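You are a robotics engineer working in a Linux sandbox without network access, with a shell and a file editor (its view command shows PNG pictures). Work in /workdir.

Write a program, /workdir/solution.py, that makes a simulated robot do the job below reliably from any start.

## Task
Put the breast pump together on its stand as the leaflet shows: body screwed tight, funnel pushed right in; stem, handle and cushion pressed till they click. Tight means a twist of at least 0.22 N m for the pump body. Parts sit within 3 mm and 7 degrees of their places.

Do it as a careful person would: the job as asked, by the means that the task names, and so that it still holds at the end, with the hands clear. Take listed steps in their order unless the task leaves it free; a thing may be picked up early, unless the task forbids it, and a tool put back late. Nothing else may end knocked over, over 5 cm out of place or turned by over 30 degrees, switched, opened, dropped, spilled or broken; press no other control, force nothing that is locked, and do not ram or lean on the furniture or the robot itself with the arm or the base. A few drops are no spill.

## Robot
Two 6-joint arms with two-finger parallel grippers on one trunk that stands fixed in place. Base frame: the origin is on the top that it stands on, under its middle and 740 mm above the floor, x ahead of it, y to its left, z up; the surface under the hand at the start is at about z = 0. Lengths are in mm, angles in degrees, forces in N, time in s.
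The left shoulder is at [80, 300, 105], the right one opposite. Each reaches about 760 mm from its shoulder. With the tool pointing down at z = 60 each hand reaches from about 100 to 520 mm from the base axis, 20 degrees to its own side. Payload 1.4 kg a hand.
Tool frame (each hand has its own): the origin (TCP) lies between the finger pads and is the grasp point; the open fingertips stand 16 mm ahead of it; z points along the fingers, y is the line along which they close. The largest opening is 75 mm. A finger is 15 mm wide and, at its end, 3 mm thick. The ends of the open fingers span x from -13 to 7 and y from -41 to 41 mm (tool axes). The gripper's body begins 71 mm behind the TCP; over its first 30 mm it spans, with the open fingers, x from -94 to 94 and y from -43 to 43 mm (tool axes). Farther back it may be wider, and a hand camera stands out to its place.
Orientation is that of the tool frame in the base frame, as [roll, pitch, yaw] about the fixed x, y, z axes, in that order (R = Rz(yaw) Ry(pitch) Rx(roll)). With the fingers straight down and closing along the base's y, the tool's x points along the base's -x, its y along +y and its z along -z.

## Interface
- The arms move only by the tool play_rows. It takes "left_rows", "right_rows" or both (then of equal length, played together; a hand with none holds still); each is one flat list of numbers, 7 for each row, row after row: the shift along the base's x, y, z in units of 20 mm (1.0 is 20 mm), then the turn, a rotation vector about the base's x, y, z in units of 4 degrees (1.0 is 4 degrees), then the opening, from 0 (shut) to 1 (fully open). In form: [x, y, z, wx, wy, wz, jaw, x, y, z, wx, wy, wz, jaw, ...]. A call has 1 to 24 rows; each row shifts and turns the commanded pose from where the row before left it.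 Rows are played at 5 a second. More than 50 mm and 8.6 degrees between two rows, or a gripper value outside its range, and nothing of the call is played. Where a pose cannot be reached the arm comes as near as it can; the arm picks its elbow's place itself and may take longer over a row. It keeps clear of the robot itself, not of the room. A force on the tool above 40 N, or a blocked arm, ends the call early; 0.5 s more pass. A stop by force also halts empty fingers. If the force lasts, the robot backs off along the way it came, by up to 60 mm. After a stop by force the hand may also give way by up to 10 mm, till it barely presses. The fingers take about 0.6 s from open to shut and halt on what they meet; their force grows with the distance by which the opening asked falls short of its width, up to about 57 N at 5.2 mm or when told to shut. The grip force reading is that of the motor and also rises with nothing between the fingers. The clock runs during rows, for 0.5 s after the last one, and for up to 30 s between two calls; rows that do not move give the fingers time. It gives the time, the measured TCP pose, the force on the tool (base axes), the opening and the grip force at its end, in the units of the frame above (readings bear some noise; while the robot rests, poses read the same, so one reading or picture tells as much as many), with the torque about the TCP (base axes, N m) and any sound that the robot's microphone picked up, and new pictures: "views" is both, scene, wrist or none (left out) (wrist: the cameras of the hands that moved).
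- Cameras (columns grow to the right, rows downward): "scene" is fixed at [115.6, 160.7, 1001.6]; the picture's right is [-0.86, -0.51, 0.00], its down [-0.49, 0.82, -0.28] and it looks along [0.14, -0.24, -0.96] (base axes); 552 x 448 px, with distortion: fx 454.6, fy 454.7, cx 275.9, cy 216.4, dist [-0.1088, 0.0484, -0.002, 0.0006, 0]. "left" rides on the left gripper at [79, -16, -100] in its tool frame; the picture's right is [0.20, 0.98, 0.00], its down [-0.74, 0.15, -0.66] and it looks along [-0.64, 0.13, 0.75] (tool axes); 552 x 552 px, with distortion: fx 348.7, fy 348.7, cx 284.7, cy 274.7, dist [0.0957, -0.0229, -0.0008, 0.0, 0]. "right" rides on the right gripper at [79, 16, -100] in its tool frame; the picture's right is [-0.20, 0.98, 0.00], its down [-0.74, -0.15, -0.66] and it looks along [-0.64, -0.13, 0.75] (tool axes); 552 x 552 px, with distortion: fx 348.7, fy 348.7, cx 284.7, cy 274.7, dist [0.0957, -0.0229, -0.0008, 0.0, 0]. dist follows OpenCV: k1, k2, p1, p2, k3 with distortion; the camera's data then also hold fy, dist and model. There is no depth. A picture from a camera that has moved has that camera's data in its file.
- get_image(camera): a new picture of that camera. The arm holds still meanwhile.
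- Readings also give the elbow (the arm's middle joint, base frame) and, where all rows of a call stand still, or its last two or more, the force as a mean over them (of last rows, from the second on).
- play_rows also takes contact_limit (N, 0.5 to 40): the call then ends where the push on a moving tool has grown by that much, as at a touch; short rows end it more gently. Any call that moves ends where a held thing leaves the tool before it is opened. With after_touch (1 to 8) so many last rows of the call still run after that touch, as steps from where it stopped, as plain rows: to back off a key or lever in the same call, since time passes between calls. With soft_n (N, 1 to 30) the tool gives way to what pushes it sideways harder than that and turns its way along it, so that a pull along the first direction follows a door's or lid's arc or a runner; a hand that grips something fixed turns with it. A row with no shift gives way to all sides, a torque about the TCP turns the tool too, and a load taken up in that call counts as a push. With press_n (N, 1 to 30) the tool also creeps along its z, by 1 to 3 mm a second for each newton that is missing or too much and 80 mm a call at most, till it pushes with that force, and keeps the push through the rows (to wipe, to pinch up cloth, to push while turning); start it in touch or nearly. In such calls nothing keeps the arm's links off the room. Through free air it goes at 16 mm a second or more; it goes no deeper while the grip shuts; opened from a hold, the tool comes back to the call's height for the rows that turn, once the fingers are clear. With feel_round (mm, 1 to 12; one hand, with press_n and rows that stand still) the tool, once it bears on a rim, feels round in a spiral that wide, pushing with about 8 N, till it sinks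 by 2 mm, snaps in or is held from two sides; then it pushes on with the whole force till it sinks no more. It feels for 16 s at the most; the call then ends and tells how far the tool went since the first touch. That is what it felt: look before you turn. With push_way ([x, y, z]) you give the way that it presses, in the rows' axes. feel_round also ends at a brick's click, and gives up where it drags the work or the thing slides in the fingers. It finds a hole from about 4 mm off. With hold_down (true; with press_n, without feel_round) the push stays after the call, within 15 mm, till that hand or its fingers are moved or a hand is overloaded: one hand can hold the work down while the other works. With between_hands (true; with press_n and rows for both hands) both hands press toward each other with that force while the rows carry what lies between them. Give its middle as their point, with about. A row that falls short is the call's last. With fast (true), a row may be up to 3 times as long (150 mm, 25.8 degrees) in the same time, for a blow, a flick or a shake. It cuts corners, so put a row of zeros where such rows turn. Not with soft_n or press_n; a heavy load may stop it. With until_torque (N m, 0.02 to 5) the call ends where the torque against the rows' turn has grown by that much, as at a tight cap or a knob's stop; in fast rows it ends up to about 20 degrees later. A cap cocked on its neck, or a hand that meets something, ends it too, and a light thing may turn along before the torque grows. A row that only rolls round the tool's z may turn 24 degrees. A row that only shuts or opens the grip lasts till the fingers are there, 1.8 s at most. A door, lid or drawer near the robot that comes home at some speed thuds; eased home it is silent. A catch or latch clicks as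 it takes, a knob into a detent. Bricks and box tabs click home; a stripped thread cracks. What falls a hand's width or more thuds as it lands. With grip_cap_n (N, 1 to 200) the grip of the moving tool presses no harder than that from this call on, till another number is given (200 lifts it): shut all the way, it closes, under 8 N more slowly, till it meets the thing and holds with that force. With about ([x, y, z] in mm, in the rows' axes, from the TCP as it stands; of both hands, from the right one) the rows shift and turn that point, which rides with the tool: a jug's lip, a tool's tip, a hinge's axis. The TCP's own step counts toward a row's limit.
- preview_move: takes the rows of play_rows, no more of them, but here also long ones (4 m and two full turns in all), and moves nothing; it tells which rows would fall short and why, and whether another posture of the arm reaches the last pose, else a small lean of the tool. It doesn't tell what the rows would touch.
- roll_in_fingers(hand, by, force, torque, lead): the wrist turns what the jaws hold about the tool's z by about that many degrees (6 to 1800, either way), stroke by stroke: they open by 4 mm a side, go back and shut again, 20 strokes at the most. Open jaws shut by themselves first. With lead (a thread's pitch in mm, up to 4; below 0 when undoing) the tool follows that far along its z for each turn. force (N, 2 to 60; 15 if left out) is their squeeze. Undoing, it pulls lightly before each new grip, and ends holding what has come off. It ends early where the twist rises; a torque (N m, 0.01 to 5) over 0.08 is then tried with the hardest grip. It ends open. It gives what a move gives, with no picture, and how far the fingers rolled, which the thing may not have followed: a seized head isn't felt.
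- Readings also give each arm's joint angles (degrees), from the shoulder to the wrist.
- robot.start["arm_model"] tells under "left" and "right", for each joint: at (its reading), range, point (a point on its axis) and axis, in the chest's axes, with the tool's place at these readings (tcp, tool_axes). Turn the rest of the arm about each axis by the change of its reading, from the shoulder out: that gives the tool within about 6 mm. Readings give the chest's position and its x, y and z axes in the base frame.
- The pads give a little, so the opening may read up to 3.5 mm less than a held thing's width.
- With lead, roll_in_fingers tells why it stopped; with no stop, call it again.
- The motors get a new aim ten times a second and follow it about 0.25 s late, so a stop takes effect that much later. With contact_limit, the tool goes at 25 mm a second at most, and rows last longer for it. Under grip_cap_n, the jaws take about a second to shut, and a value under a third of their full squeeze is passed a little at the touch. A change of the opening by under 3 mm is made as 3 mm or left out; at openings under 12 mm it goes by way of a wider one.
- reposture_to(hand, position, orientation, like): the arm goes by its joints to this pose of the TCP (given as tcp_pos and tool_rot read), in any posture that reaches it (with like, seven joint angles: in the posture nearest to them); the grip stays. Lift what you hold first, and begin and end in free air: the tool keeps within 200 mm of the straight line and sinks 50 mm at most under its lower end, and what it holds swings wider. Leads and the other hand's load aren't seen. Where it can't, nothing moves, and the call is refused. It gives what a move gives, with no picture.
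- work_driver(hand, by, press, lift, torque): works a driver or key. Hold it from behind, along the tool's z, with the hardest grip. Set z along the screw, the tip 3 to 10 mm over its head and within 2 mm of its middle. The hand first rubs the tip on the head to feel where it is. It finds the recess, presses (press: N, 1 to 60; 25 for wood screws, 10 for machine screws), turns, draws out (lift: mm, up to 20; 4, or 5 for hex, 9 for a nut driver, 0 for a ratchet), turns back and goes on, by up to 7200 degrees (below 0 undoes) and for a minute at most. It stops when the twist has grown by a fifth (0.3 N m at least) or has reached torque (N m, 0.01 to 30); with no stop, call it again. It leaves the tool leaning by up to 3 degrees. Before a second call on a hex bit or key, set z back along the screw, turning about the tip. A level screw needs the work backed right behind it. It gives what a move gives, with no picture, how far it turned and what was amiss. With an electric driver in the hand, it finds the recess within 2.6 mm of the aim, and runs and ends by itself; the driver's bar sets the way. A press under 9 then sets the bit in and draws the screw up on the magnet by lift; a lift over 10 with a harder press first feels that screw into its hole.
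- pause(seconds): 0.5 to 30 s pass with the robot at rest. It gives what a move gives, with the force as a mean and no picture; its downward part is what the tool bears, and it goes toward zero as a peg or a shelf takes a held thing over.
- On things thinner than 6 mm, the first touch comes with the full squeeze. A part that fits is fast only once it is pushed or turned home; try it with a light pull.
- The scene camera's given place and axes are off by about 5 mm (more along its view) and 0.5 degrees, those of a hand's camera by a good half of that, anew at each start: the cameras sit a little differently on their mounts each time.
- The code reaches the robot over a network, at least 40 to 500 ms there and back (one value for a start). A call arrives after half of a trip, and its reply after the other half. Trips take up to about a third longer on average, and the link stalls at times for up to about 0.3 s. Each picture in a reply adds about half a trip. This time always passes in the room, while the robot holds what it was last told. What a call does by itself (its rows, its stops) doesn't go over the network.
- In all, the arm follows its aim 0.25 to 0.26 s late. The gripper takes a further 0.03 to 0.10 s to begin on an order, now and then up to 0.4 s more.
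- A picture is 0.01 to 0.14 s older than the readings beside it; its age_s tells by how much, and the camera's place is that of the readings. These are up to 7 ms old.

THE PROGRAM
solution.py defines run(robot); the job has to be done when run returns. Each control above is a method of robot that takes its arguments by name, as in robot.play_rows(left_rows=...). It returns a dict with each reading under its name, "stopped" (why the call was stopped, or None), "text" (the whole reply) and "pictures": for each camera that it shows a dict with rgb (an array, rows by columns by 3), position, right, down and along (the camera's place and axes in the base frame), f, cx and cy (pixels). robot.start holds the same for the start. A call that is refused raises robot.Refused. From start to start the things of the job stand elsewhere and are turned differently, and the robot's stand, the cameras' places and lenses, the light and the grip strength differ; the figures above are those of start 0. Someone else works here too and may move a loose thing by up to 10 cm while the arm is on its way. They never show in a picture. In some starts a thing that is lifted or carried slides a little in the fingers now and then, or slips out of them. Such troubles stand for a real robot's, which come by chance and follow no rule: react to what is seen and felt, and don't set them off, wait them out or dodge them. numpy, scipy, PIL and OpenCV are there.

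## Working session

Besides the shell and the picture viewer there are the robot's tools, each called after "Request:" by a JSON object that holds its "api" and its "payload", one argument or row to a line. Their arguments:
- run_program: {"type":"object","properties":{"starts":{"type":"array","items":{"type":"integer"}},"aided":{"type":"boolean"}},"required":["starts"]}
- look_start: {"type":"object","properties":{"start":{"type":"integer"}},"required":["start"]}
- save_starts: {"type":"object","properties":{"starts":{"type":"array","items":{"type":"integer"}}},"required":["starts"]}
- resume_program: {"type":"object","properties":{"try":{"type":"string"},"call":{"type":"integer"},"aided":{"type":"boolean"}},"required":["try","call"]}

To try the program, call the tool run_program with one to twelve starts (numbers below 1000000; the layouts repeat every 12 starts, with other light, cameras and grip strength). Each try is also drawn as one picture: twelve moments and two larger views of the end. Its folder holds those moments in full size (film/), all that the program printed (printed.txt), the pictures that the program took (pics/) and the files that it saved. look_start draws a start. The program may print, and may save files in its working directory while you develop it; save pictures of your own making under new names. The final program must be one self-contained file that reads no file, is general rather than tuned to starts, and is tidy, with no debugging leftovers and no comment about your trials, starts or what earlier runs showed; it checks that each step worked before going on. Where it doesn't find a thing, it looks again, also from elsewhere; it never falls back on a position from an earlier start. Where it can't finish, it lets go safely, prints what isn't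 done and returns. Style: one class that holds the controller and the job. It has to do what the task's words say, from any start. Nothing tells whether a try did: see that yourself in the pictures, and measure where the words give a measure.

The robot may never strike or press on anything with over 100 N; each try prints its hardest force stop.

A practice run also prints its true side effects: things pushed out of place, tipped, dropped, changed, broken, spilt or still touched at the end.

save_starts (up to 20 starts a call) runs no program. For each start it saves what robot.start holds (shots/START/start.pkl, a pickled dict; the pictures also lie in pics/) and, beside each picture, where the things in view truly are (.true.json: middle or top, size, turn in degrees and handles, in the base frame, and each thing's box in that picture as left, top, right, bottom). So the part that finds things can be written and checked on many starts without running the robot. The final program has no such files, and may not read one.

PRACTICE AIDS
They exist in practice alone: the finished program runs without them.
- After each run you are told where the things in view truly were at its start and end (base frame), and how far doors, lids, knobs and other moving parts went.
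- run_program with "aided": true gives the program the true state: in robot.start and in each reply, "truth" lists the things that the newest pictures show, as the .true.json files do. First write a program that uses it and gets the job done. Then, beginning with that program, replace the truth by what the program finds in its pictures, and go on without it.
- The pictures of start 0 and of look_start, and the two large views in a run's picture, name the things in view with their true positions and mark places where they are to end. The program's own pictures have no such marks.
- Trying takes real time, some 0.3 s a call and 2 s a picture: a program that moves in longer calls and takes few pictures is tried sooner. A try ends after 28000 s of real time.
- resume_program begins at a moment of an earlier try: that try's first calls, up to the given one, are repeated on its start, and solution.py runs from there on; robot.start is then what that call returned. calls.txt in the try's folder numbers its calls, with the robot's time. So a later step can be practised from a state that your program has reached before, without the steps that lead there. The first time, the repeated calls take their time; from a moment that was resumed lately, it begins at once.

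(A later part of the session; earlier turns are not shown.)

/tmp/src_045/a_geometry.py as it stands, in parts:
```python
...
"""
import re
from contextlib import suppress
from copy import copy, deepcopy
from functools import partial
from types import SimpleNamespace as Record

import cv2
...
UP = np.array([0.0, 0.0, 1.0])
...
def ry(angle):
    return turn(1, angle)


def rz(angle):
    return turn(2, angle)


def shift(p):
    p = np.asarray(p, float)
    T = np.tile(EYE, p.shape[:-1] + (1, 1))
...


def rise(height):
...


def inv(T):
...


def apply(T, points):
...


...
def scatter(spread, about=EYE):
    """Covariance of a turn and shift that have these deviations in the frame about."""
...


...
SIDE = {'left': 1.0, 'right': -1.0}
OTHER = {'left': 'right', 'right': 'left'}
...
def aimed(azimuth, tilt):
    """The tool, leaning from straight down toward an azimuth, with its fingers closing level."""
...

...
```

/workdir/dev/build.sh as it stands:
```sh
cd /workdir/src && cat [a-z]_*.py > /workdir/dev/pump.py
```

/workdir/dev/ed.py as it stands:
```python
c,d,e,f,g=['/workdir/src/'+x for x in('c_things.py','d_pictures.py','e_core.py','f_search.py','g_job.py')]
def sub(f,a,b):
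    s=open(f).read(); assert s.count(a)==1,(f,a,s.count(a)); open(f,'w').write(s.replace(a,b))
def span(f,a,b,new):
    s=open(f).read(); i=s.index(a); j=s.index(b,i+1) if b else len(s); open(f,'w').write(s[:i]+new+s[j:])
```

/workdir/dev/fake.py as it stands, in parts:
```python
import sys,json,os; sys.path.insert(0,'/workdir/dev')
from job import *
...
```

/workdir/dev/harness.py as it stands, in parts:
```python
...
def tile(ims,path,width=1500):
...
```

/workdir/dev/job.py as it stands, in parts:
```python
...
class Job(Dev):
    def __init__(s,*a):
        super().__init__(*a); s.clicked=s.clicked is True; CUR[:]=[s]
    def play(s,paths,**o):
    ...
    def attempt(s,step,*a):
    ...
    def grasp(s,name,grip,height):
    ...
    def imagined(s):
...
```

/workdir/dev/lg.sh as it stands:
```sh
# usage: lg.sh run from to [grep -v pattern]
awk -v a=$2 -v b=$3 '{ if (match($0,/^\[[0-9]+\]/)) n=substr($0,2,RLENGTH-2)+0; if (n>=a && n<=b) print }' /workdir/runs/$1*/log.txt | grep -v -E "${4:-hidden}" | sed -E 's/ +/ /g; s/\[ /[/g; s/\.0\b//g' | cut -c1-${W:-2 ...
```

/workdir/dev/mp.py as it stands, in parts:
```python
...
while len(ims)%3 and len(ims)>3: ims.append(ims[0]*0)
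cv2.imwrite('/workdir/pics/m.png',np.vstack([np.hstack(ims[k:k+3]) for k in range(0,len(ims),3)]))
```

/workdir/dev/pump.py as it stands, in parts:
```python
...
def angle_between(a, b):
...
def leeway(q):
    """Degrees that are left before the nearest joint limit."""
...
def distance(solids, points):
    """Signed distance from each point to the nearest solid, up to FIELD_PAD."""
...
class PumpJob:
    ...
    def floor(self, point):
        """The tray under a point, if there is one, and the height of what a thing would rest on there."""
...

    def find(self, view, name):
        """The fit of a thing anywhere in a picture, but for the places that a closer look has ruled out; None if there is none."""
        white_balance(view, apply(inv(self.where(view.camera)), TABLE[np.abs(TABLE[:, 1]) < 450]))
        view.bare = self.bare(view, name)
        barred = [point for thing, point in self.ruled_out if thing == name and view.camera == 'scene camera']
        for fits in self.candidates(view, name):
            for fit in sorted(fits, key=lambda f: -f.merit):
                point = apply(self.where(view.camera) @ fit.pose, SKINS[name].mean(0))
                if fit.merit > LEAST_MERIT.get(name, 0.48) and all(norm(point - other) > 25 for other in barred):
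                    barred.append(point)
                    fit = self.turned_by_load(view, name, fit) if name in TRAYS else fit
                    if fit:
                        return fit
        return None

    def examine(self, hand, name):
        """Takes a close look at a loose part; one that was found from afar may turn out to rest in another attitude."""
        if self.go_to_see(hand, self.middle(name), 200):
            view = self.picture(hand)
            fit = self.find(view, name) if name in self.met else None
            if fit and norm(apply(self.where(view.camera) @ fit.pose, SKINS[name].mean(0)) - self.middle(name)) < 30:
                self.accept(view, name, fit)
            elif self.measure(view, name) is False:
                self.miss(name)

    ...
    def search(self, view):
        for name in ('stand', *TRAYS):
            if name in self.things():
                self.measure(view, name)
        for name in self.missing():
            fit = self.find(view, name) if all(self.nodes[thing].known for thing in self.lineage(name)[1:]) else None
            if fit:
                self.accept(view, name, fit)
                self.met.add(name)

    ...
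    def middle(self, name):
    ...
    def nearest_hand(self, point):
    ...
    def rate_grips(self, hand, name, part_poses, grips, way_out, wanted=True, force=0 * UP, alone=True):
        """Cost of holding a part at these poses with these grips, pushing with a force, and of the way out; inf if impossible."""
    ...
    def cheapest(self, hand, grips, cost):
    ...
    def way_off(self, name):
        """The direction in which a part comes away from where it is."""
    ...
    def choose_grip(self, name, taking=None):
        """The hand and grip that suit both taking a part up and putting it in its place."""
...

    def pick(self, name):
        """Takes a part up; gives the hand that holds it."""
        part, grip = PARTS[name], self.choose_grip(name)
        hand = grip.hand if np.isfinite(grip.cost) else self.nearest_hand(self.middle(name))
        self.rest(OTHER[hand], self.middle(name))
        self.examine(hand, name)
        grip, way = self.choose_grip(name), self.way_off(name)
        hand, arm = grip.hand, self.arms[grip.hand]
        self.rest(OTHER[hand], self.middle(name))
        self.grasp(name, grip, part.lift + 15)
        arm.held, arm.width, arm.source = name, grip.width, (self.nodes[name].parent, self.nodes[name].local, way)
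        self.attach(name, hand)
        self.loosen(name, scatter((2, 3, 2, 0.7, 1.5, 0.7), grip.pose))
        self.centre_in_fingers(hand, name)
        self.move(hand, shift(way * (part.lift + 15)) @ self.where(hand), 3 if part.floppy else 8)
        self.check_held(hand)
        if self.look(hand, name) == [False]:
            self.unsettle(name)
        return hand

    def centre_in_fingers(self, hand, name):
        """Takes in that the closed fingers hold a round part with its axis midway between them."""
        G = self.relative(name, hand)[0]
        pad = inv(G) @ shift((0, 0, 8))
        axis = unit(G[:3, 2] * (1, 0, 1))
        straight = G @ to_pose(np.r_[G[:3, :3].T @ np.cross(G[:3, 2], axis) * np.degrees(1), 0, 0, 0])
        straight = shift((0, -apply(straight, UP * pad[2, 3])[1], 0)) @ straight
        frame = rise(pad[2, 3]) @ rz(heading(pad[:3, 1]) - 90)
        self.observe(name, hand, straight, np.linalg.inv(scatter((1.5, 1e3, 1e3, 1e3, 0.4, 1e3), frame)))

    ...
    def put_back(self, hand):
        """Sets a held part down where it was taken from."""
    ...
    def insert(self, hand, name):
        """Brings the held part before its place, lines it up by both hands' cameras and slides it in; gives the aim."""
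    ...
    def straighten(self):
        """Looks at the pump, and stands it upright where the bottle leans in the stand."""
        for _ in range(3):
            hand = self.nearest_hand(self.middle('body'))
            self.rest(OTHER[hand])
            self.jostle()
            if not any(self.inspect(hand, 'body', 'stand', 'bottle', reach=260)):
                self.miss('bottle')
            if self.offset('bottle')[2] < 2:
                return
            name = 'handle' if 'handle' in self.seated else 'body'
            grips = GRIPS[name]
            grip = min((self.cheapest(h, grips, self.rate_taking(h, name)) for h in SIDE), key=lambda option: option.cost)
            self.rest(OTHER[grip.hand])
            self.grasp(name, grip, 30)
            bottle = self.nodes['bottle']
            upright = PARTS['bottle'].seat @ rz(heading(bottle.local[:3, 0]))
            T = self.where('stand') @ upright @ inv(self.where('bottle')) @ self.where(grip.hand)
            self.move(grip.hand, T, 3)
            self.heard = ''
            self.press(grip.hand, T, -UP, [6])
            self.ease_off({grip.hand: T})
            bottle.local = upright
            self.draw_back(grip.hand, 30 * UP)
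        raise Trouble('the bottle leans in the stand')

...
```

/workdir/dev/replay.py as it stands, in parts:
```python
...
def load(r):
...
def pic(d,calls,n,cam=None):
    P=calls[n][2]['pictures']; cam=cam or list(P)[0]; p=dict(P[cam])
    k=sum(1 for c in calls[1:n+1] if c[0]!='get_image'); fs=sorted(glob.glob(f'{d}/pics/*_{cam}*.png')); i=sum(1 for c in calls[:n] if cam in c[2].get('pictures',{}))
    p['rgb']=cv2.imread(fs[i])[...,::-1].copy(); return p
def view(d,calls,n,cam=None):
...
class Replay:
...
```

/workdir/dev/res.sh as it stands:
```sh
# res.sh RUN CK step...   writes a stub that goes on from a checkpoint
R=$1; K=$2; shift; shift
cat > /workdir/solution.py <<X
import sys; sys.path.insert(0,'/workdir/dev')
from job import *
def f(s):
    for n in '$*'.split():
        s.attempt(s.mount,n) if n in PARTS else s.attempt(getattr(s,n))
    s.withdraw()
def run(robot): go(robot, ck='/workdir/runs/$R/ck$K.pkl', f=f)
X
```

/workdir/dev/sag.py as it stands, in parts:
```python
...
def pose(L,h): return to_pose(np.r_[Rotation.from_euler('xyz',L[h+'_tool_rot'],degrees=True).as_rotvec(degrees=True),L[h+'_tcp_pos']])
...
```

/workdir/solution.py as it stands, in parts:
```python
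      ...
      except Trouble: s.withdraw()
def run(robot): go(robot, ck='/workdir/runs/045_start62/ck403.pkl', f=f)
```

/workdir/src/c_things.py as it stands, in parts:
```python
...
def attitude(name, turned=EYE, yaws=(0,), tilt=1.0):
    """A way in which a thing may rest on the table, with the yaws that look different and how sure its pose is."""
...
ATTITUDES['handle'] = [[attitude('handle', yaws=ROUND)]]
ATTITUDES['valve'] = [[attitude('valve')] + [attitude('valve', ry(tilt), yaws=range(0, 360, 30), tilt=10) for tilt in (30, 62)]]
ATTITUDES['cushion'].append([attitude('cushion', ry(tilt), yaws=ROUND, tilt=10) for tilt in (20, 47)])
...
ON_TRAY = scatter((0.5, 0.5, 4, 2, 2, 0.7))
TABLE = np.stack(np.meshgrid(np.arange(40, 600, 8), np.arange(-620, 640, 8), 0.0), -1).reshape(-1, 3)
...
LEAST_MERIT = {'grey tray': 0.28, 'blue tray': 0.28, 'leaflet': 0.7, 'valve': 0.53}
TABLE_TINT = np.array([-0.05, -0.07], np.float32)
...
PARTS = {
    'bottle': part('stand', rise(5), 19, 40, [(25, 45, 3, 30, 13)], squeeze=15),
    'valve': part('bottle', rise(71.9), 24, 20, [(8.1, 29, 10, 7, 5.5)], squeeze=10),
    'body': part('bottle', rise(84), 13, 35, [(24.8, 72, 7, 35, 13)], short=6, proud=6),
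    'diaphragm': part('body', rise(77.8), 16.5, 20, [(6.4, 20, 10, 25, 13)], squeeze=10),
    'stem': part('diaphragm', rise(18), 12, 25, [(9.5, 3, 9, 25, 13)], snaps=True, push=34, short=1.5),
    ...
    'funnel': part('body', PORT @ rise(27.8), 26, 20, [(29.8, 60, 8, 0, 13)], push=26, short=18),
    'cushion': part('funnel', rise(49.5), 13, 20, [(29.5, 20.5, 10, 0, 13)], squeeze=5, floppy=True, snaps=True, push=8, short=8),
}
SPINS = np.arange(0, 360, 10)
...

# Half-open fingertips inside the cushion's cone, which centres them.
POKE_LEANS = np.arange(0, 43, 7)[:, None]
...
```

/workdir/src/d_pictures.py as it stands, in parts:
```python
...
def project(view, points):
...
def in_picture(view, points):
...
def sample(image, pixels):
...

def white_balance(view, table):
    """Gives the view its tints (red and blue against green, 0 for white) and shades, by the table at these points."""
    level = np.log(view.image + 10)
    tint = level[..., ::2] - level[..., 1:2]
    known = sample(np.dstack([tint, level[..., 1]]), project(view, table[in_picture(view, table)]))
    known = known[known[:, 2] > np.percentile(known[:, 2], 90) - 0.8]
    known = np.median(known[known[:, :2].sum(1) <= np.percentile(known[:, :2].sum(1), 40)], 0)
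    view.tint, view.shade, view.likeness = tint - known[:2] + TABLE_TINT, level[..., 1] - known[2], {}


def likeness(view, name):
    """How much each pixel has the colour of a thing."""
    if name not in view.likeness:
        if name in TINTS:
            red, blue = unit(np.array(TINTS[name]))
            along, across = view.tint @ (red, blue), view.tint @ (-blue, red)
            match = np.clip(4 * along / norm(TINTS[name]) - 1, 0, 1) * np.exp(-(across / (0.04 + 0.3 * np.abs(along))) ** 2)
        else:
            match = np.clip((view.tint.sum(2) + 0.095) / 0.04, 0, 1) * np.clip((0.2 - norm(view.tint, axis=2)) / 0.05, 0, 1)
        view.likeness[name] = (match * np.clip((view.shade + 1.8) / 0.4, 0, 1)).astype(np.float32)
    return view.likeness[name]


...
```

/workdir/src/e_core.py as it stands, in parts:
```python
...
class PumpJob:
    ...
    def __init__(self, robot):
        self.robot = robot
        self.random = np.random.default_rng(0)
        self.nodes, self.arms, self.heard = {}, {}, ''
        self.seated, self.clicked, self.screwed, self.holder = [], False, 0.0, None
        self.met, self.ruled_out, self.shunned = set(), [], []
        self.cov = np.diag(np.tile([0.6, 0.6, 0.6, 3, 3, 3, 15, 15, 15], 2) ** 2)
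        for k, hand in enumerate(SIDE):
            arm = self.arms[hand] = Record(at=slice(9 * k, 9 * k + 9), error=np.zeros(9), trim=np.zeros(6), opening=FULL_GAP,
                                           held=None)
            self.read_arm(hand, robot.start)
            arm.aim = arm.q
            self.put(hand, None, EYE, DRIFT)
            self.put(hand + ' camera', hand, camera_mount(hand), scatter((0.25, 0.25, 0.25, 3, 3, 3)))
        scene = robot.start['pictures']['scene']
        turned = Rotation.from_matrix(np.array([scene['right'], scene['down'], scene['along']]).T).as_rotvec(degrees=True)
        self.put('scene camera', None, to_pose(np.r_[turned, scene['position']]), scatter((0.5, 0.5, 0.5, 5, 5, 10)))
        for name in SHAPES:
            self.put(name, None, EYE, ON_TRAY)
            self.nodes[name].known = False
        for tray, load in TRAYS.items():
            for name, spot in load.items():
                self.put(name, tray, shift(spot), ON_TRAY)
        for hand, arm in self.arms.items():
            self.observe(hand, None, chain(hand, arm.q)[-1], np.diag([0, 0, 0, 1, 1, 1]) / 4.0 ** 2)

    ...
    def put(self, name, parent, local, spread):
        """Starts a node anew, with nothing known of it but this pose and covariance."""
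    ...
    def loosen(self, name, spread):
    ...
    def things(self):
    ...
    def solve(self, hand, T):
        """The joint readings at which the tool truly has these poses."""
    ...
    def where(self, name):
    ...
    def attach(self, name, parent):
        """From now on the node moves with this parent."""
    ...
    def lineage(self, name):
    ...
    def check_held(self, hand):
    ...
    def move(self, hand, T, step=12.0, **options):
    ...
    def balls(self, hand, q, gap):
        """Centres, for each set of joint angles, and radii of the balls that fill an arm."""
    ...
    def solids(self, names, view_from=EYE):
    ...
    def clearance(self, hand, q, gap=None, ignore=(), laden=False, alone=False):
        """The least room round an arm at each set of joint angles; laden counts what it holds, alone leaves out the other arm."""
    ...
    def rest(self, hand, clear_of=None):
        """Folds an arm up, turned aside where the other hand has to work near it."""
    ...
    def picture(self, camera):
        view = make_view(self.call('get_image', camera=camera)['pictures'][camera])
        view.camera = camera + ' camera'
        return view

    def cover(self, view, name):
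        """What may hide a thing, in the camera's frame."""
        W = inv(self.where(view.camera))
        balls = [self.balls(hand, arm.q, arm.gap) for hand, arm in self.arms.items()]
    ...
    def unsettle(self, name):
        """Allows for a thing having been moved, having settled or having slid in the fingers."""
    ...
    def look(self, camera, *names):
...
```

```bash
cd /workdir; cat > /tmp/rp.py <<'E'
import sys; sys.path.insert(0,'/workdir/dev')
from job import *
from replay import Replay
os.makedirs('/tmp/rpx',exist_ok=True); os.chdir('/tmp/rpx')
ims=[]
class G(Job):
    def ck(s,*a): pass
    def find(s,view,name):
        r=super().find(view,name)
        if name=='cushion' and view.camera!='scene camera' and len(ims)<9:
            ims.extend([view.rgb[::-1,::-1].copy(),np.dstack([(likeness(view,name)*255).astype(np.uint8)]*3)[::-1,::-1].copy(),np.dstack([(view.bare*255).astype(np.uint8)]*3)[::-1,::-1].copy()])
        return r
R=Replay.__new__(Replay)
from replay import load,pic
R.d,R.calls=load('046_start62'); R.n=0; R.start=dict(R.calls[0][2]); R.calls[0][2]['pictures']={}
s=G(R,'/workdir/runs/045_start62/ck403.pkl')
try: s.attempt(s.mount,'cushion')
except (KeyboardInterrupt,Trouble) as e: print(e)
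tile(ims,'/workdir/pics/m.png',1700)
E
python3 /tmp/rp.py
```

```text
trouble: the cushion has got away
diverged at 21
```

View /workdir/pics/m.png

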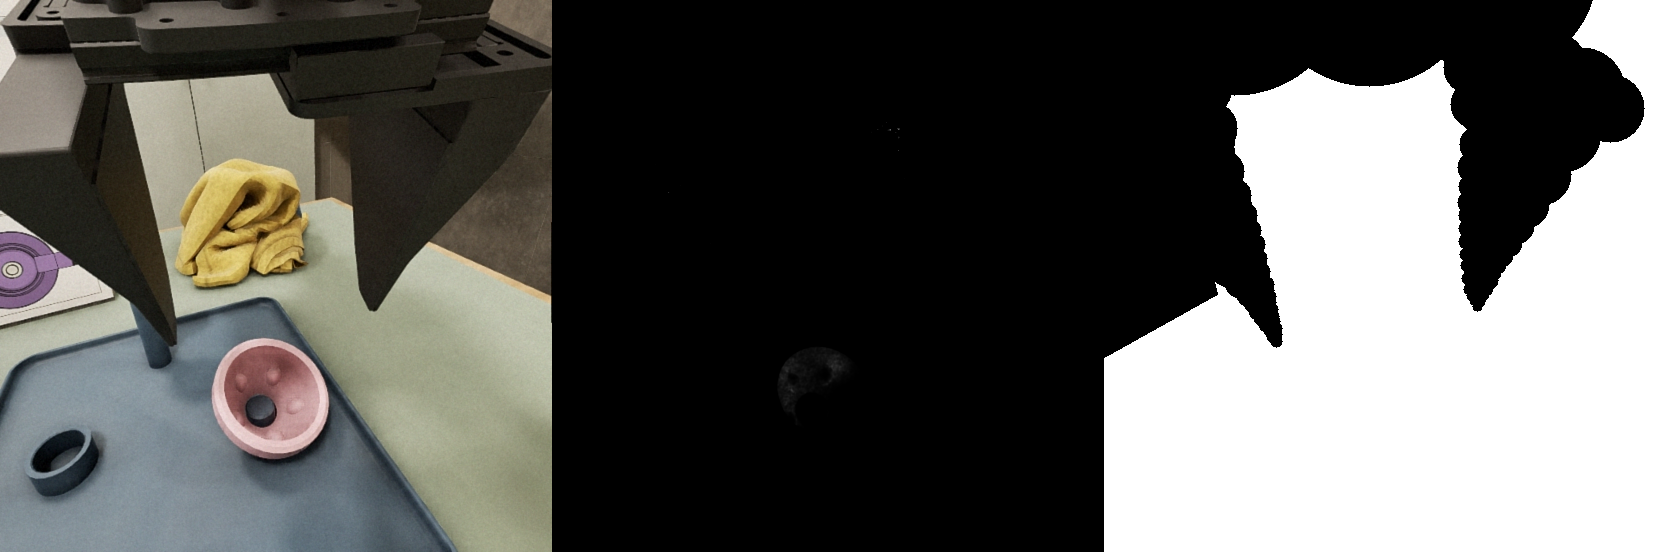

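```bash
cd /workdir; cat > /tmp/e.py <<'E'
import sys; sys.path.insert(0,'dev')
from ed import *
span(d,"def white_balance(","def likeness(",'''def tints_and_shades(colours):
    """Red and blue against green, and the brightness, as logarithms."""
    level = np.log(colours + 10)
    return np.concatenate([level[..., ::2] - level[..., 1:2], level[..., 1:2]], -1)


def table_colour(view, points):
    """The colour of the table, which is the greenest light thing at most of these points."""
    found = tints_and_shades(sample(view.image, project(view, points)))
    found = found[found[:, 2] > np.percentile(found[:, 2], 90) - 0.8]
    return np.median(found[found[:, :2].sum(1) <= np.percentile(found[:, :2].sum(1), 40)], 0)


def white_balance(view, table):
    """Gives the view its tints (0 for white) and shades, by the colour that the table has in its camera."""
    colours = tints_and_shades(view.image) - np.float32(table)
    view.tint, view.shade, view.likeness = colours[..., :2] + TABLE_TINT, colours[..., 2], {}


''')
sub(e,"""        view.camera = camera + ' camera'
        return view
""","""        view.camera = camera + ' camera'
        table = apply(inv(self.where(view.camera)), TABLE[np.abs(TABLE[:, 1]) < 450])
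        if in_picture(view, table).any():
            self.table_colours[view.camera].append(table_colour(view, table[in_picture(view, table)]))
        return view
""")
sub(e,"""        self.met, self.ruled_out, self.shunned = set(), [], []
""","""        self.met, self.ruled_out, self.shunned, self.table_colours = set(), [], [], defaultdict(list)
""")
sub('/workdir/src/a_geometry.py',"import re\n","import re\nfrom collections import defaultdict\n")
sub(f,"white_balance(view, apply(inv(self.where(view.camera)), TABLE[np.abs(TABLE[:, 1]) < 450]))","white_balance(view, np.median(self.table_colours[view.camera], 0))")
sub('/workdir/dev/job.py',"super().__init__(*a); s.clicked","s.table_colours=defaultdict(list); super().__init__(*a); s.clicked")
sub(c,"for tilt in (30, 62)]]","for tilt in (30, 62, 132)]]")
sub(c,"[(29.5, 20.5, 10, 0, 13)], squeeze=5,","[(29.5, 19.5, 10, 0, 13)], squeeze=9,")
sub(c,"""# Half-open fingertips""","""# The valve between the fingertips at its flange, from any side.
FLANGE = rise(25)
PINCH_LEANS = np.arange(-175, 180, 10)[:, None]
PINCH = Record(pose=rz(SPINS) @ FLANGE @ aimed(0, PINCH_LEANS) @ shift((2, 0, -10)), width=33.0 + 0 * PINCH_LEANS,
               opening=46.0 + 0 * PINCH_LEANS)

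# Half-open fingertips""")
span(g,"    def pick(","    def centre_in_fingers",'''    def take_up(self, name, grip):
        """Grips a part and lifts it clear."""
        part, hand, arm, way = PARTS[name], grip.hand, self.arms[grip.hand], self.way_off(name)
        self.rest(OTHER[hand], self.middle(name))
        self.grasp(name, grip, part.lift + 15)
        arm.held, arm.width, arm.source = name, grip.width, (self.nodes[name].parent, self.nodes[name].local, way)
        self.attach(name, hand)
        self.loosen(name, scatter((2, 3, 2, 0.7, 1.5, 0.7), grip.pose))
        self.centre_in_fingers(hand, name)
        self.move(hand, shift(way * (part.lift + 15)) @ self.where(hand), 3 if part.floppy else 8)
        self.check_held(hand)
        if part.floppy:
            self.unsettle(name)
        if self.look(hand, name) == [False]:
            self.unsettle(name)

    def pick(self, name):
        """Takes a close look at a part and takes it up; gives the hand that holds it."""
        grip = self.choose_grip(name)
        hand = grip.hand if np.isfinite(grip.cost) else self.nearest_hand(self.middle(name))
        self.rest(OTHER[hand], self.middle(name))
        self.examine(hand, name)
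        grip = self.choose_grip(name)
        if name == 'valve' and not np.isfinite(grip.cost):
            self.examine(self.lay_over(name), name)
            grip = self.choose_grip(name)
        self.take_up(name, grip)
        return grip.hand

    def lay_over(self, name):
        """Pinches the fallen valve at its flange and lays it down so that its knob can be gripped; gives the hand."""
        T, options = self.where(name), []
        spot = apply(T, FLANGE[:3, 3])
        spot[2] = self.floor(spot)[1]
        level = np.abs((T @ PINCH.pose)[..., 2, 1]) < 0.08
        taking = {hand: self.rate_grips(hand, name, T, PINCH, 35 * UP, level) for hand in SIDE}
        for yaw, tilt in product(range(0, 360, 30), (62, 85)):
            lying = attitude(name, rz(yaw) @ ry(tilt)).pose
            lying = shift(spot - apply(lying, FLANGE[:3, 3]) * (1, 1, 0)) @ lying
            if tilt == 62:
                plan = self.imagined()
                plan.put(name, None, lying, ON_TRAY)
                later = plan.choose_grip(name).cost
            for hand, flip in product(SIDE, (0, 180)):
                poses = lying @ rz(flip - SPINS)
                cost = taking[hand] + later + tilt / 20
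                cost += self.rate_grips(hand, name, poses, PINCH, 35 * UP, np.isfinite(cost))
                options.append((self.cheapest(hand, PINCH, cost), poses[cost.min(0).argmin()]))
        grip, lying = min(options, key=lambda option: option[0].cost)
        self.take_up(name, grip)
        self.arms[grip.hand].source = None, lying, UP
        self.put_back(grip.hand)
        return grip.hand

''')
sub('/workdir/src/a_geometry.py',"from functools import partial\n","from functools import partial\nfrom itertools import product\n")
E
python3 /tmp/e.py; sh dev/build.sh; python3 /tmp/rp.py; grep -E "find|FOUND" /tmp/rpx/log.txt; sh dev/res.sh 045_start61 29 valve
```

```text
trouble: the fingers missed the cushion
diverged at 17Traceback (most recent call last):
  File "/tmp/rp.py", line 19, in <module>
    tile(ims,'/workdir/pics/m.png',1700)
    ~~~~^^^^^^^^^^^^^^^^^^^^^^^^^^^^^^^^
  File "/workdir/dev/harness.py", line 30, in tile
    W=max(sum(i.shape[1] for i in r) for r in rows); out=np.zeros((sum(max(i.shape[0] for i in r) for r in rows),W,3),np.uint8); y=0
                                                                   ~~~^^^^^^^^^^^^^^^^^^^^^^^^^^^^^^^^^^^^^^^^^^
  File "/workdir/dev/harness.py", line 30, in <genexpr>
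    W=max(sum(i.shape[1] for i in r) for r in rows); out=np.zeros((sum(max(i.shape[0] for i in r) for r in rows),W,3),np.uint8); y=0
                                                                       ~~~^^^^^^^^^^^^^^^^^^^^^^^
ValueError: max() iterable argument is empty
```

Request:
{"api": "resume_program", "payload": {
  "try": "045_start61",
  "call": 29,
  "aided": true
}}

```text
start 61: the program ran to its end; ended at 93 s after 21 calls; force stops 0; side effects: none; picture: runs/050_start61/film.png
truly, at the start (base frame, mm): pump stand middle [341.0, -38.0, 12.0], turned 69.0 degrees; milk collecting bottle middle [404.0, 177.0, 52.0], turned -92.0 degrees; duckbill valve middle [335.0, 228.0, 23.0], turned 166.0 degrees; pump diaphragm middle [244.0, -186.0, 15.0], turned 170.0 degrees; pump funnel middle [356.0, -290.0, 39.0], turned -91.0 degrees; pump body middle [397.0, 283.0, 51.0], turned -92.0 degrees; pull stem middle [278.0, -345.0, 21.0], turned -91.0 degrees; pump handle middle [417.0, -363.0, 56.0], turned -91.0 degrees; funnel cushion middle [341.0, -391.0, 19.0], turned -91.0 degrees; blue drying tray middle [350.0, -341.0, 53.0], turned -91.0 degrees; grey drying tray middle [351.0, 238.0, 16.0], turned -92.0 degrees; folded blue t-shirt middle [594.0, 344.0, 30.0], turned 91.0 degrees; folded grey t-shirt middle [598.0, 351.0, 10.0], turned 89.0 degrees; yellow whale t-shirt middle [604.0, -447.0, 33.0], its own corners (two of the hem, then the upper outer ends) [[692.0, -412.0, 13.0], [610.0, -407.0, 2.0], [527.0, -379.0, 4.0], [639.0, -539.0, 1.0]], the middle of its top edge [523.0, -485.0, 6.0], 21% lying open; breast pump leaflet middle [616.0, -56.0, 133.0], turned -93.0 degrees
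truly, at the end (base frame, mm): pump stand middle [341.0, -38.0, 12.0], turned 69.0 degrees; milk collecting bottle middle [340.0, -38.0, 53.0], turned -140.0 degrees; duckbill valve middle [281.0, 298.0, 21.0], turned -152.0 degrees; pump diaphragm middle [244.0, -186.0, 15.0], turned 170.0 degrees; pump funnel middle [356.0, -290.0, 39.0], turned -91.0 degrees; pump body middle [397.0, 283.0, 51.0], turned -92.0 degrees; pull stem middle [278.0, -345.0, 21.0], turned -91.0 degrees; pump handle middle [417.0, -363.0, 56.0], turned -91.0 degrees; funnel cushion middle [341.0, -391.0, 19.0], turned -91.0 degrees; grey drying tray middle [351.0, 238.0, 16.0], turned -92.0 degrees; blue drying tray middle [350.0, -341.0, 53.0], turned -91.0 degrees; folded blue t-shirt middle [594.0, 344.0, 30.0], turned 91.0 degrees; folded grey t-shirt middle [598.0, 351.0, 10.0], turned 89.0 degrees; yellow whale t-shirt middle [604.0, -447.0, 33.0], its own corners (two of the hem, then the upper outer ends) [[692.0, -412.0, 13.0], [610.0, -407.0, 2.0], [527.0, -379.0, 4.0], [639.0, -539.0, 1.0]], the middle of its top edge [523.0, -485.0, 6.0], 21% lying open
trouble: the valve is not where it was
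trouble: there is no way to grip the valve
trouble: there is no way to grip the valve
trouble: there is no way to grip the valve
trouble: there is no way to grip the valve
EXC Trouble('there is no way to grip the valve')
```

```bash
cd /workdir; W=200 sh dev/lg.sh 050_start61 29 300 "hidden|(stand|tray|bottle) q0" | head -80
```

```text
[33] find left valve 0.34/0.00
[33] left valve q0.05 s0.91 sur0 [0.1 -0.9 0. 0.7 -0.2 -0.4] d207 r0.2 e[57.5 -69.2 -1. ] t132
[33] left valve q0.16 s0.66 sur13 [-7.5 7.5 0.2 26.2 -24.2 9.5] d207 r-16.9 e[57.5 -69.2 -1. ] t132
[33] left valve q0.16 s0.66 sur8 [-7.4 7.7 1.1 26.3 -24.4 9.9] d207 r-17.4 e[57.5 -69.2 -1. ] t132
[33] TROUBLE the valve is not where it was [('put_in', 1856), ('pick', 1466), ('examine', 1279), ('miss', 1318)]
[36] find scene grey tray 0.56/0.32
[36] FOUND grey tray scene 0.56 [350.1 237.2 -0. ] true [351, 238, 16] z[0, 31] t0 y-92 err [-0.9 -0.8 -0.5] t0 y-92
[36] find scene valve 0.55/0.23
[36] FOUND valve scene 0.55 [270. 303.9 33.9] true [281, 298, 21] z[-8, 51] t132 y-152 err [0.9 -1. 0.5] t132.4 y150
[38] find left valve 0.53/0.07
[38] FOUND valve left 0.53 [269.2 306.6 33.6] true [281, 298, 21] z[-8, 51] t132 y-152 err [-1.2 0.5 -0.2] t133.9 y121
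[38] GRASP valve left cost inf lean 175 
[38] TROUBLE there is no way to grip the valve [('put_in', 1856), ('pick', 1469), ('lay_over', 1494), ('take_up', 1449), ('grasp', 1424)]
[38] gap 75
[42] find left valve 0.60/0.09
[42] FOUND valve left 0.60 [268.9 305.9 33.7] true [281, 298, 21] z[-8, 51] t132 y-152 err [-1.5 -0.2 -0.2] t133.9 y121
[42] GRASP valve left cost inf lean 175 
[42] TROUBLE there is no way to grip the valve [('put_in', 1856), ('pick', 1469), ('lay_over', 1494), ('take_up', 1449), ('grasp', 1424)]
[42] gap 75
[46] find left valve 0.57/0.10
[46] FOUND valve left 0.57 [268.8 306. 33.4] true [281, 298, 21] z[-8, 51] t132 y-152 err [-1.6 -0.1 -0.4] t133.8 y121
[46] GRASP valve left cost inf lean 175 
[46] TROUBLE there is no way to grip the valve [('put_in', 1856), ('pick', 1469), ('lay_over', 1494), ('take_up', 1449), ('grasp', 1424)]
[46] gap 75
[50] find left valve 0.56/0.11
[50] FOUND valve left 0.56 [269. 306.8 33.2] true [281, 298, 21] z[-8, 51] t132 y-152 err [-1.4 0.7 -0.7] t133.8 y121
[50] GRASP valve left cost inf lean 175 
[50] TROUBLE there is no way to grip the valve [('put_in', 1856), ('pick', 1469), ('lay_over', 1494), ('take_up', 1449), ('grasp', 1424)]
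[50] gap 75
[50] Traceback (most recent call last):
 File "/workdir/dev/job.py", line 55, in go
 try: f(s) if f else s.run()
 ~^^^
 File "solution.py", line 5, in f
 s.attempt(s.mount,n) if n in PARTS else s.attempt(getattr(s,n))
 ~~~~~~~~~^^^^^^^^^^^
 File "/workdir/dev/job.py", line 26, in attempt
 super().attempt(step,*a); label=' '.join([step.__name__,*a]); s.show(); s.done=getattr(s,'done',[])+[label]; s.ck(label)
 ~~~~~~~~~~~~~~~^^^^^^^^^
 File "/workdir/dev/pump.py", line 1928, in attempt
 return step(*arguments)
 File "/workdir/dev/pump.py", line 1895, in mount
 self.put_in(name)
 ~~~~~~~~~~~^^^^^^
 File "/workdir/dev/pump.py", line 1856, in put_in
 hand = self.nodes[name].parent if self.nodes[name].parent in SIDE else self.pick(name)
 ~~~~~~~~~^^^^^^
 File "/workdir/dev/pump.py", line 1469, in pick
 self.examine(self.lay_over(name), name)
 ~~~~~~~~~~~~~^^^^^^
 File "/workdir/dev/pump.py", line 1494, in lay_over
 self.take_up(name, grip)
 ~~~~~~~~~~~~^^^^^^^^^^^^
 File "/workdir/dev/pump.py", line 1449, in take_up
 self.grasp(name, grip, part.lift + 15)
 ~~~~~~~~~~^^^^^^^^^^^^^^^^^^^^^^^^^^^^
 File "/workdir/dev/job.py", line 33, in grasp
 try: super().grasp(name,grip,height)
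 ~~~~~~~~~~~~~^^^^^^^^^^^^^^^^^^
 File "/workdir/dev/pump.py", line 1424, in grasp
 raise Trouble(f'there is no way to grip the {name}')
pump.Trouble: there is no way to grip the valve
```

```bash
cd /workdir; cat > /tmp/v.py <<'E'
import sys; sys.path.insert(0,'/workdir/dev')
from job import *
os.chdir('/tmp/rpx')
class R: start={}
s=Job(R,'/workdir/runs/045_start61/ck29.pkl')
name='valve'
T=shift((269,306.6,33.6))@rz(121)@ry(133.9)
s.put(name,None,T,ON_TRAY)
print('flange',apply(T,(0,0,25)),'axis',T[:3,2])
level = np.abs((T @ PINCH.pose)[..., 2, 1]) < 0.08
print(level.sum())
for hand in SIDE:
    c=s.rate_grips(hand,name,T,PINCH,35*UP,level); print(hand,np.isfinite(c).sum())
    tools=(T@PINCH.pose)[level]; q=s.solve(hand,tools); ok=leeway(q)>3
    if ok.any(): print(np.c_[angle_between(tools[ok,:3,2],-UP),tools[ok,2,3],leeway(q[ok]),s.clearance(hand,q[ok],46,[name],alone=True)])
spot=apply(T,(0,0,25)); spot[2]=4
for yaw in range(0,360,30):
    lying = attitude(name, rz(yaw) @ ry(62)).pose
    lying = shift(spot - apply(lying, FLANGE[:3, 3]) * (1, 1, 0)) @ lying
    plan = s.imagined(); plan.put(name, None, lying, ON_TRAY)
    print(yaw,plan.choose_grip(name).cost,end=' | ')
E
python3 /tmp/v.py
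```

```text
flange [259.7 322.   16.3] axis [-0.4  0.6 -0.7]
72
left 1
[[  41.1   25.1   17.9  -10.4]
 [  31.1   25.9   23.5   -0.5]
 [  21.1   26.3   28.5   -0. ]
 [  11.1   26.5   32.7    0.2]
 [   1.1   26.3   36.1   -0.5]
 [   8.9   25.8   37.5   -1.6]
 [  18.9   25.1   34.7   -2.4]
 [  28.9   24.1   32.6   -1.4]
 [  38.9   22.8   29.6   -1.5]
 [  48.9   21.3   16.8   -1.5]
 [  88.9   18.5    8.9 -105.2]
 [  78.9   20.2   21.   -70.7]
 [  68.9   21.7   29.8  -47.8]
 [  58.9   23.1   34.1  -30.4]
 [  48.9   24.3   31.4  -11.8]
 [  38.9   25.3   30.    -0.9]
 [  28.9   26.    29.7   -0.2]
 [  18.9   26.4   30.4    0.6]
 [   8.9   26.5   23.4   -0.2]
 [   1.1   26.2   14.2   -1. ]
 [  11.1   25.7    4.8   -1.4]
 [  61.1   22.8    5.2  -34.3]
 [  51.1   24.1   11.7  -15.9]]
right 0
[[  71.1   17.6   25.4  -47.9]
 [  81.1   15.8   27.4  -70.9]
 [  91.1   14.1   25.3  -91.9]
 [ 101.1   12.4   16.5 -110.3]
 [ 111.1   10.8    4.9 -125.4]]
0 4.208185106638986 | 30 2.449046627143851 | 60 2.0730575674810345 | 90 1.7630591353792828 | 120 1.8515256810269833 | 150 2.164728297592273 | 180 inf | 210 2.644110903782874 | 240 2.004238208922172 | 270 2.1906183625380176 | 300 2.4268232644301055 | 330 3.990163155120974 | 
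```

```bash
cd /workdir; sed -i 's/rz(121)/rz(-59)/' /tmp/v.py; cat >> /tmp/v.py <<'E'
print()
for tilt in (62,85):
  for yaw in range(0,360,60):
    lying = attitude(name, rz(yaw) @ ry(tilt)).pose
    lying = shift(spot - apply(lying, FLANGE[:3, 3]) * (1, 1, 0)) @ lying
    tools=lying@PINCH.pose[:,0]; q=s.solve('left',tools); ok=leeway(q)>3
    print(tilt,yaw,[(int(l),round(float(c),1)) for l,c in zip(PINCH_LEANS[ok,0],s.clearance('left',q[ok],46,[name],alone=True)) if c>-3])
E
python3 /tmp/v.py
```

```text
flange [278.3 291.2  16.3] axis [ 0.4 -0.6 -0.7]
72
left 13
[[ 51.1  21.   27.9   1.3]
 [ 41.1  25.1  26.   -0.4]
 [ 61.1  19.3  17.  -23.6]
 [ 31.1  25.9  26.9   2.4]
 [ 21.1  26.3  22.5   3.8]
 [ 11.1  26.5  14.1   5.1]
 [  1.1  26.3   5.7   5.2]
 [ 48.9  24.3   7.9 -11.8]
 [ 38.9  25.3  14.8  -0. ]
 [ 28.9  26.   21.3   1.1]
 [ 18.9  26.4  27.3   5.9]
 [  8.9  26.5  32.7   6.1]
 [  1.1  26.2  37.4   6.2]
 [ 11.1  25.7  39.8   5.1]
 [ 81.1  19.8  17.6 -76.7]
 [ 21.1  24.9  35.7   4.1]
 [ 71.1  21.4  23.1 -51.5]
 [ 31.1  23.8  32.1   3.4]
 [ 61.1  22.8  28.8 -34.3]
 [ 41.1  22.5  29.4   2.8]
 [ 51.1  24.1  26.6 -15.9]]
right 0
[[  58.9   19.7   11.7  -21.4]
 [  68.9   18.    31.1  -42.6]
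 [  78.9   16.2   25.3  -66. ]
 [  88.9   14.5   22.   -87.5]
 [  98.9   12.7   14.2 -106.5]]
0 7.128164199365349 | 30 4.011045756135832 | 60 1.8710457113457282 | 90 1.7592363932852206 | 120 1.9130179497951356 | 150 2.541256697794608 | 180 2.92741645065531 | 210 2.1355281705102676 | 240 1.7915323764551565 | 270 1.7674723788181286 | 300 3.034584317991825 | 330 6.1631022227980115 | 
62 0 [(65, 5.8), (75, 7.5), (85, 6.6), (95, 5.9), (105, 5.4)]
62 60 [(25, 5.0), (35, 6.8), (45, 6.9), (55, 6.9), (65, 7.0), (75, 6.6), (85, 6.2), (95, 5.8), (105, 2.9)]
62 120 [(25, 2.6), (35, 5.0), (45, 5.2), (55, 6.9), (65, 7.8)]Traceback (most recent call last):
  File "/tmp/v.py", line 28, in <module>
    print(tilt,yaw,[(int(l),round(float(c),1)) for l,c in zip(PINCH_LEANS[ok,0],s.clearance('left',q[ok],46,[name],alone=True)) if c>-3])
                                                                                ~~~~~~~~~~~^^^^^^^^^^^^^^^^^^^^^^^^^^^^^^^^^^^
  File "/workdir/dev/pump.py", line 995, in clearance
    return np.minimum(own, (room.reshape(len(q), -1) - radii).min(1))
                            ~~~~~~~~~~~~^^^^^^^^^^^^
ValueError: cannot reshape array of size 0 into shape (0,newaxis)
```

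```bash
cd /workdir; cat > /tmp/v.py <<'E'
import sys; sys.path.insert(0,'/workdir/dev')
from job import *
os.chdir('/tmp/rpx')
class R: start={}
s=Job(R,'/workdir/runs/045_start61/ck29.pkl')
name='valve'
T=shift((269,306.6,33.6))@rz(-59)@ry(133.9)
s.put(name,None,T,ON_TRAY)
level = np.abs((T @ PINCH.pose)[..., 2, 1]) < 0.08
c=s.rate_grips('left',name,T,PINCH,35*UP,level)
print([(int(PINCH_LEANS[i,0]),int(SPINS[j]),round(c[i,j],1)) for i,j in zip(*np.nonzero(np.isfinite(c)))])
spot=apply(T,(0,0,25)); spot[2]=4
for tilt in (62,85):
  for yaw in range(0,360,30):
   for flip in (0,180):
    lying = attitude(name, rz(yaw) @ ry(tilt)).pose
    lying = shift(spot - apply(lying, FLANGE[:3, 3]) * (1, 1, 0)) @ lying
    poses=lying@rz(flip-SPINS)
    g=s.rate_grips('left',name,poses,PINCH,35*UP,np.isfinite(c))
    if np.isfinite(g).any(): print(tilt,yaw,flip,[(int(PINCH_LEANS[i,0]),int(SPINS[j]),round(g[i,j],1)) for i,j in zip(*np.nonzero(np.isfinite(g)))])
E
python3 /tmp/v.py; grep -n "def floor" -A6 dev/pump.py
```

```text
[(-175, 0, np.float64(2.3)), (-165, 180, np.float64(1.5)), (-155, 180, np.float64(1.3)), (-145, 180, np.float64(1.2)), (-135, 180, np.float64(1.4)), (105, 0, np.float64(2.0)), (115, 0, np.float64(0.7)), (125, 0, np.float64(0.6)), (135, 0, np.float64(0.6)), (145, 0, np.float64(0.8)), (155, 0, np.float64(1.0)), (165, 0, np.float64(1.2)), (175, 0, np.float64(1.5))]
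62 30 0 [(105, 0, np.float64(1.0))]
62 60 0 [(105, 0, np.float64(1.5))]
62 300 0 [(105, 0, np.float64(1.3))]
62 330 0 [(105, 0, np.float64(1.0))]
85 0 0 [(105, 0, np.float64(0.3)), (115, 0, np.float64(0.9))]
85 30 0 [(105, 0, np.float64(0.5)), (115, 0, np.float64(0.7)), (125, 0, np.float64(0.9)), (135, 0, np.float64(1.1))]
85 60 0 [(105, 0, np.float64(0.8)), (115, 0, np.float64(1.0)), (125, 0, np.float64(1.2))]
85 90 0 [(105, 0, np.float64(1.1)), (115, 0, np.float64(1.4))]
85 270 0 [(105, 0, np.float64(1.1)), (115, 0, np.float64(1.3)), (125, 0, np.float64(1.9))]
85 300 0 [(105, 0, np.float64(0.8)), (115, 0, np.float64(1.0)), (125, 0, np.float64(1.2)), (135, 0, np.float64(1.4))]
85 330 0 [(105, 0, np.float64(0.6)), (115, 0, np.float64(0.7)), (125, 0, np.float64(0.9)), (135, 0, np.float64(1.1))]
1195:    def floor(self, point):
1196-        """The tray under a point, if there is one, and the height of what a thing would rest on there."""
1197-        for name in TRAYS:
1198-            if name in self.things() and (np.abs(apply(inv(self.where(name)), point)[:2]) < (97, 107)).all():
1199-                return name, TRAY_FLOOR
1200-        return None, 0.0
1201-
```

```bash
cd /workdir; cat > dev/rr.py <<'E'
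from job import *
from replay import Replay, load
def resume(run,ck,cls=Job):
    """A job that replays the resumed run from its checkpoint."""
    os.makedirs('/tmp/rpx',exist_ok=True); os.chdir('/tmp/rpx')
    R=Replay.__new__(Replay); R.d,R.calls=load(run); R.n=0; R.start=dict(R.calls[0][2]); R.calls[0][2]['pictures']={}
    return cls(R,'/workdir/runs/'+ck)
E
cat > /tmp/v.py <<'E'
import sys; sys.path.insert(0,'/workdir/dev')
from rr import *
class G(Job):
    def lay_over(s,name):
        s.ck(); T=s.where(name); print(T)
        level = np.abs((T @ PINCH.pose)[..., 2, 1]) < 0.08
        c=s.rate_grips('left',name,T,PINCH,35*UP,level)
        print(level.sum(),[(int(PINCH_LEANS[i,0]),int(SPINS[j]),round(c[i,j],1)) for i,j in zip(*np.nonzero(np.isfinite(c)))])
        print(s.where('grey tray'),s.things())
        raise KeyboardInterrupt
s=resume('050_start61','045_start61/ck29.pkl',G)
try: s.attempt(s.mount,'valve')
except (KeyboardInterrupt,Trouble) as e: print(e)
E
python3 /tmp/v.py
```

```text
trouble: the valve is not where it wasTraceback (most recent call last):
  File "/tmp/v.py", line 12, in <module>
    try: s.attempt(s.mount,'valve')
         ~~~~~~~~~^^^^^^^^^^^^^^^^^
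  File "/workdir/dev/job.py", line 26, in attempt
    super().attempt(step,*a); label=' '.join([step.__name__,*a]); s.show(); s.done=getattr(s,'done',[])+[label]; s.ck(label)
    ~~~~~~~~~~~~~~~^^^^^^^^^
  File "/workdir/dev/pump.py", line 1927, in attempt
    self.glance()
    ~~~~~~~~~~~^^
  File "/workdir/dev/pump.py", line 1329, in glance
    self.survey()
    ~~~~~~~~~~~^^
  File "/workdir/dev/pump.py", line 1305, in survey
    self.search(self.picture(camera))
                ~~~~~~~~~~~~^^^^^^^^
  File "/workdir/dev/pump.py", line 1059, in picture
    view = make_view(self.call('get_image', camera=camera)['pictures'][camera])
                     ~~~~~~~~~~~~~~~~~~~~~~~~~~~~~~~~~~~~~~~~~~~~~~~~~^^^^^^^^
KeyError: 'right'
```

```bash
cd /workdir; ls runs/050_start61/pics | grep png | tr '\n' ' '; python3 - <<'E'
import pickle
C=pickle.load(open('/workdir/runs/050_start61/calls.pkl','rb'))
print([(n,list(c[2].get('pictures',{}))) for n,c in enumerate(C) if c[2].get('pictures')])
E
head -20 /tmp/rpx/log.txt | cut -c1-150
```

```text
036_scene.png 037_scene.png 041_left.png 045_scene.png 048_left.png 051_scene.png 053_left.png 056_scene.png 058_left.png 061_scene.png 063_left.png [(0, ['scene']), (1, ['scene']), (4, ['left']), (7, ['scene']), (9, ['left']), (11, ['scene']), (13, ['left']), (15, ['scene']), (17, ['left']), (19, ['scene']), (21, ['left'])]
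[30]     scene stand hidden
[30]     scene grey tray q0.51 s0.58 sur1 [ 0.3 -0.2  0.4 -0.   1.  -3.4] d1058 r3.5 e[-0.7  1.1 -1.2] t0
[30]     scene blue tray q0.57 s0.66 sur0 [-0.1 -0.4 -0.1  0.8 -0.3 -1.6] d1118 r1.6 e[1.  2.6 0. ] t0
[33]   find left  valve 0.34/0.00
[33]     left  valve q0.05 s0.91 sur0 [ 0.1 -0.9  0.   0.7 -0.2 -0.4] d207 r0.2 e[ 57.5 -69.2  -1. ] t132
[33]     left  valve q0.16 s0.66 sur13 [ -7.5   7.5   0.2  26.2 -24.2   9.5] d207 r-16.9 e[ 57.5 -69.2  -1. ] t132
[33]     left  valve q0.16 s0.66 sur8 [ -7.4   7.7   1.1  26.3 -24.4   9.9] d207 r-17.4 e[ 57.5 -69.2  -1. ] t132
[33] TROUBLE the valve is not where it was [('put_in', 1856), ('pick', 1466), ('examine', 1279), ('miss', 1318)]
[36]     scene stand q0.20 s0.73 sur0 [ 0.  -0.  -0.  -0.3  0.   0.1] d1041 r-0.2 e[0.6 0.6 0.6] t0
[36]     scene blue tray q0.42 s0.86 sur1 [-0.2 -0.5 -0.1  0.9 -0.3 -1.3] d1118 r1.4 e[1.  2.6 0. ] t0
[36]     scene blue tray q0.42 s0.86 sur1 [-0.2 -0.5 -0.1  0.9 -0.3 -1.3] d1118 r1.4 e[1.  2.6 0. ] t0
[36]     scene blue tray q0.43 s0.86 sur0 [-0.2 -0.2  0.1  2.5 -0.5 -1.2] d1118 r1.8 e[1.  2.6 0. ] t0
[36]   find scene grey tray 0.37/0.36
[36] FOUND grey tray scene 0.37 [350.2 238.1  -0.7] true [351.0, 238.0, 16.0] z[0.0, 31.0] t0 y-92 err [-0.6  0.1 -1.2] t0.5 y-91
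[36]   find scene stand 0.13/0.00
[36]   find scene valve 0.00/0.64
```

```bash
cd /workdir; sed -i "s/; R.calls\[0\]\[2\]\['pictures'\]={}//" dev/rr.py; python3 /tmp/v.py
```

```text
trouble: the valve is not where it was
[[ -0.4   0.7   0.6 269.2]
 [  0.6   0.7  -0.4 306.6]
 [ -0.7   0.2  -0.7  33.6]
 [  0.    0.    0.    1. ]]
144 [(-175, 340, np.float64(2.0)), (-165, 170, np.float64(1.7)), (145, 340, np.float64(0.8)), (145, 350, np.float64(0.7)), (155, 340, np.float64(1.0)), (155, 350, np.float64(1.0)), (165, 340, np.float64(1.3)), (165, 350, np.float64(1.3)), (175, 340, np.float64(1.6)), (175, 350, np.float64(1.8))]
[[ -0.    1.    0.  350.3]
 [ -1.   -0.    0.  237.3]
 [  0.   -0.    1.   -0. ]
 [  0.    0.    0.    1. ]] ['stand', 'bottle', 'valve', 'body', 'diaphragm', 'stem', 'handle', 'funnel', 'cushion', 'grey tray', 'blue tray', 'leaflet']
```

```bash
cd /workdir; cat > /tmp/v.py <<'E'
import sys; sys.path.insert(0,'/workdir/dev')
from rr import *
class G(Job):
    def lay_over(s,name):
        T=s.where(name); print(apply(T,(0,0,25)))
        for i in range(26,36):
            tool=T@PINCH.pose[i,34]; q=s.solve('left',tool[None])
            cen,r=s.balls('left',q,46); d={n:(distance(s.solids([n]),cen[0])-r).min() for n in s.things() if n!=name}
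            n=min(d,key=d.get); k=(distance(s.solids([n]),cen[0])-r).argmin()
            print(PINCH_LEANS[i],angle_between(tool[:3,2],-UP).round(),q[0],leeway(q),s.clearance('left',q,46,[name],alone=True),n,d[n].round(1),cen[0,k],r[k].round(1))
        raise KeyboardInterrupt
s=resume('050_start61','045_start61/ck29.pkl',G)
try: s.attempt(s.mount,'valve')
except (KeyboardInterrupt,Trouble) as e: print(e)
E
python3 /tmp/v.py
```

```text
trouble: the valve is not where it was
[283.5 295.6  16.3]
[85] 49.0 [ 13.5  45.8  91.1  89.4 101.3 -14.9] [-1.4] [-24.5] body -24.5 [385.7 229.1  66.5] 36.0
[95] 39.0 [ 12.3  37.1  97.6  81.8  99.  -17.9] [6.2] [-23.9] body -23.9 [377.6 236.1  86.9] 36.0
[105] 29.0 [ 10.7  28.2 104.4  74.1  96.4 -20.8] [13.9] [-21.2] body -21.2 [385.6 260.5  62.1] 22.0
[115] 19.0 [  8.6  19.3 111.4  66.6  93.2 -23.8] [21.4] [-24.] body -24.0 [378.  266.9  79.5] 22.0
[125] 10.0 [  6.   10.4 118.6  59.2  89.3 -26.8] [28.8] [-15.8] body -15.8 [368.1 274.8  94.8] 22.0
[135] 4.0 [  2.8   1.7 125.8  52.1  84.6 -29.9] [35.9] [-10.5] body -10.5 [374.1 279.7  85.6] 10.0
[145] 12.0 [ -1.3  -6.6 132.9  45.3  79.  -33.1] [42.1] [4.] grey tray 4.0 [292.2 318.8   9.4] 1.5
[155] 21.0 [ -6.3 -14.5 139.9  38.9  72.2 -36.3] [35.1] [3.] grey tray 3.0 [293.  318.2   8.4] 1.5
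[165] 31.0 [-12.4 -21.4 146.8  32.9  64.  -39.7] [28.2] [2.3] grey tray 2.3 [293.9 317.5   7.7] 1.5
[175] 41.0 [-19.5 -27.  153.3  27.2  54.4 -43.2] [21.7] [1.7] grey tray 1.7 [295.  316.7   7.2] 1.5
```

```bash
cd /workdir; cat > /tmp/e.py <<'E'
import sys; sys.path.insert(0,'dev')
from ed import *
sub(g,"(62, 85)):","(62, 80, 98)):")
sub(c,"np.arange(-175, 180, 10)","np.arange(-175, 180, 5)")
sub(g,"""        grip = self.choose_grip(name)
        if name == 'valve' and not np.isfinite(grip.cost):
            self.examine(self.lay_over(name), name)
            grip = self.choose_grip(name)
        self.take_up""","""        for _ in range(3):
            grip = self.choose_grip(name)
            if np.isfinite(grip.cost) or name != 'valve':
                break
            self.examine(self.lay_over(name), name)
        self.take_up""")
sub(f,"def find(self, view, name):","def find(self, view, name, least_merit):")
sub(f,"fit.merit > LEAST_MERIT.get(name, 0.48) and","fit.merit > least_merit and")
sub(f,"fit = self.find(view, name) if name in self.met else None","fit = self.find(view, name, 0.42) if name in self.met else None")
sub(f,"""            fit = self.find(view, name) if all(self.nodes[thing].known for thing in self.lineage(name)[1:]) else None
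""","""            placed = all(self.nodes[thing].known for thing in self.lineage(name)[1:])
            fit = self.find(view, name, LEAST_MERIT.get(name, 0.48)) if placed else None
""")
E
python3 /tmp/e.py; sh dev/build.sh; sh dev/res.sh 045_start61 29 valve
```

```text
(no output)
```

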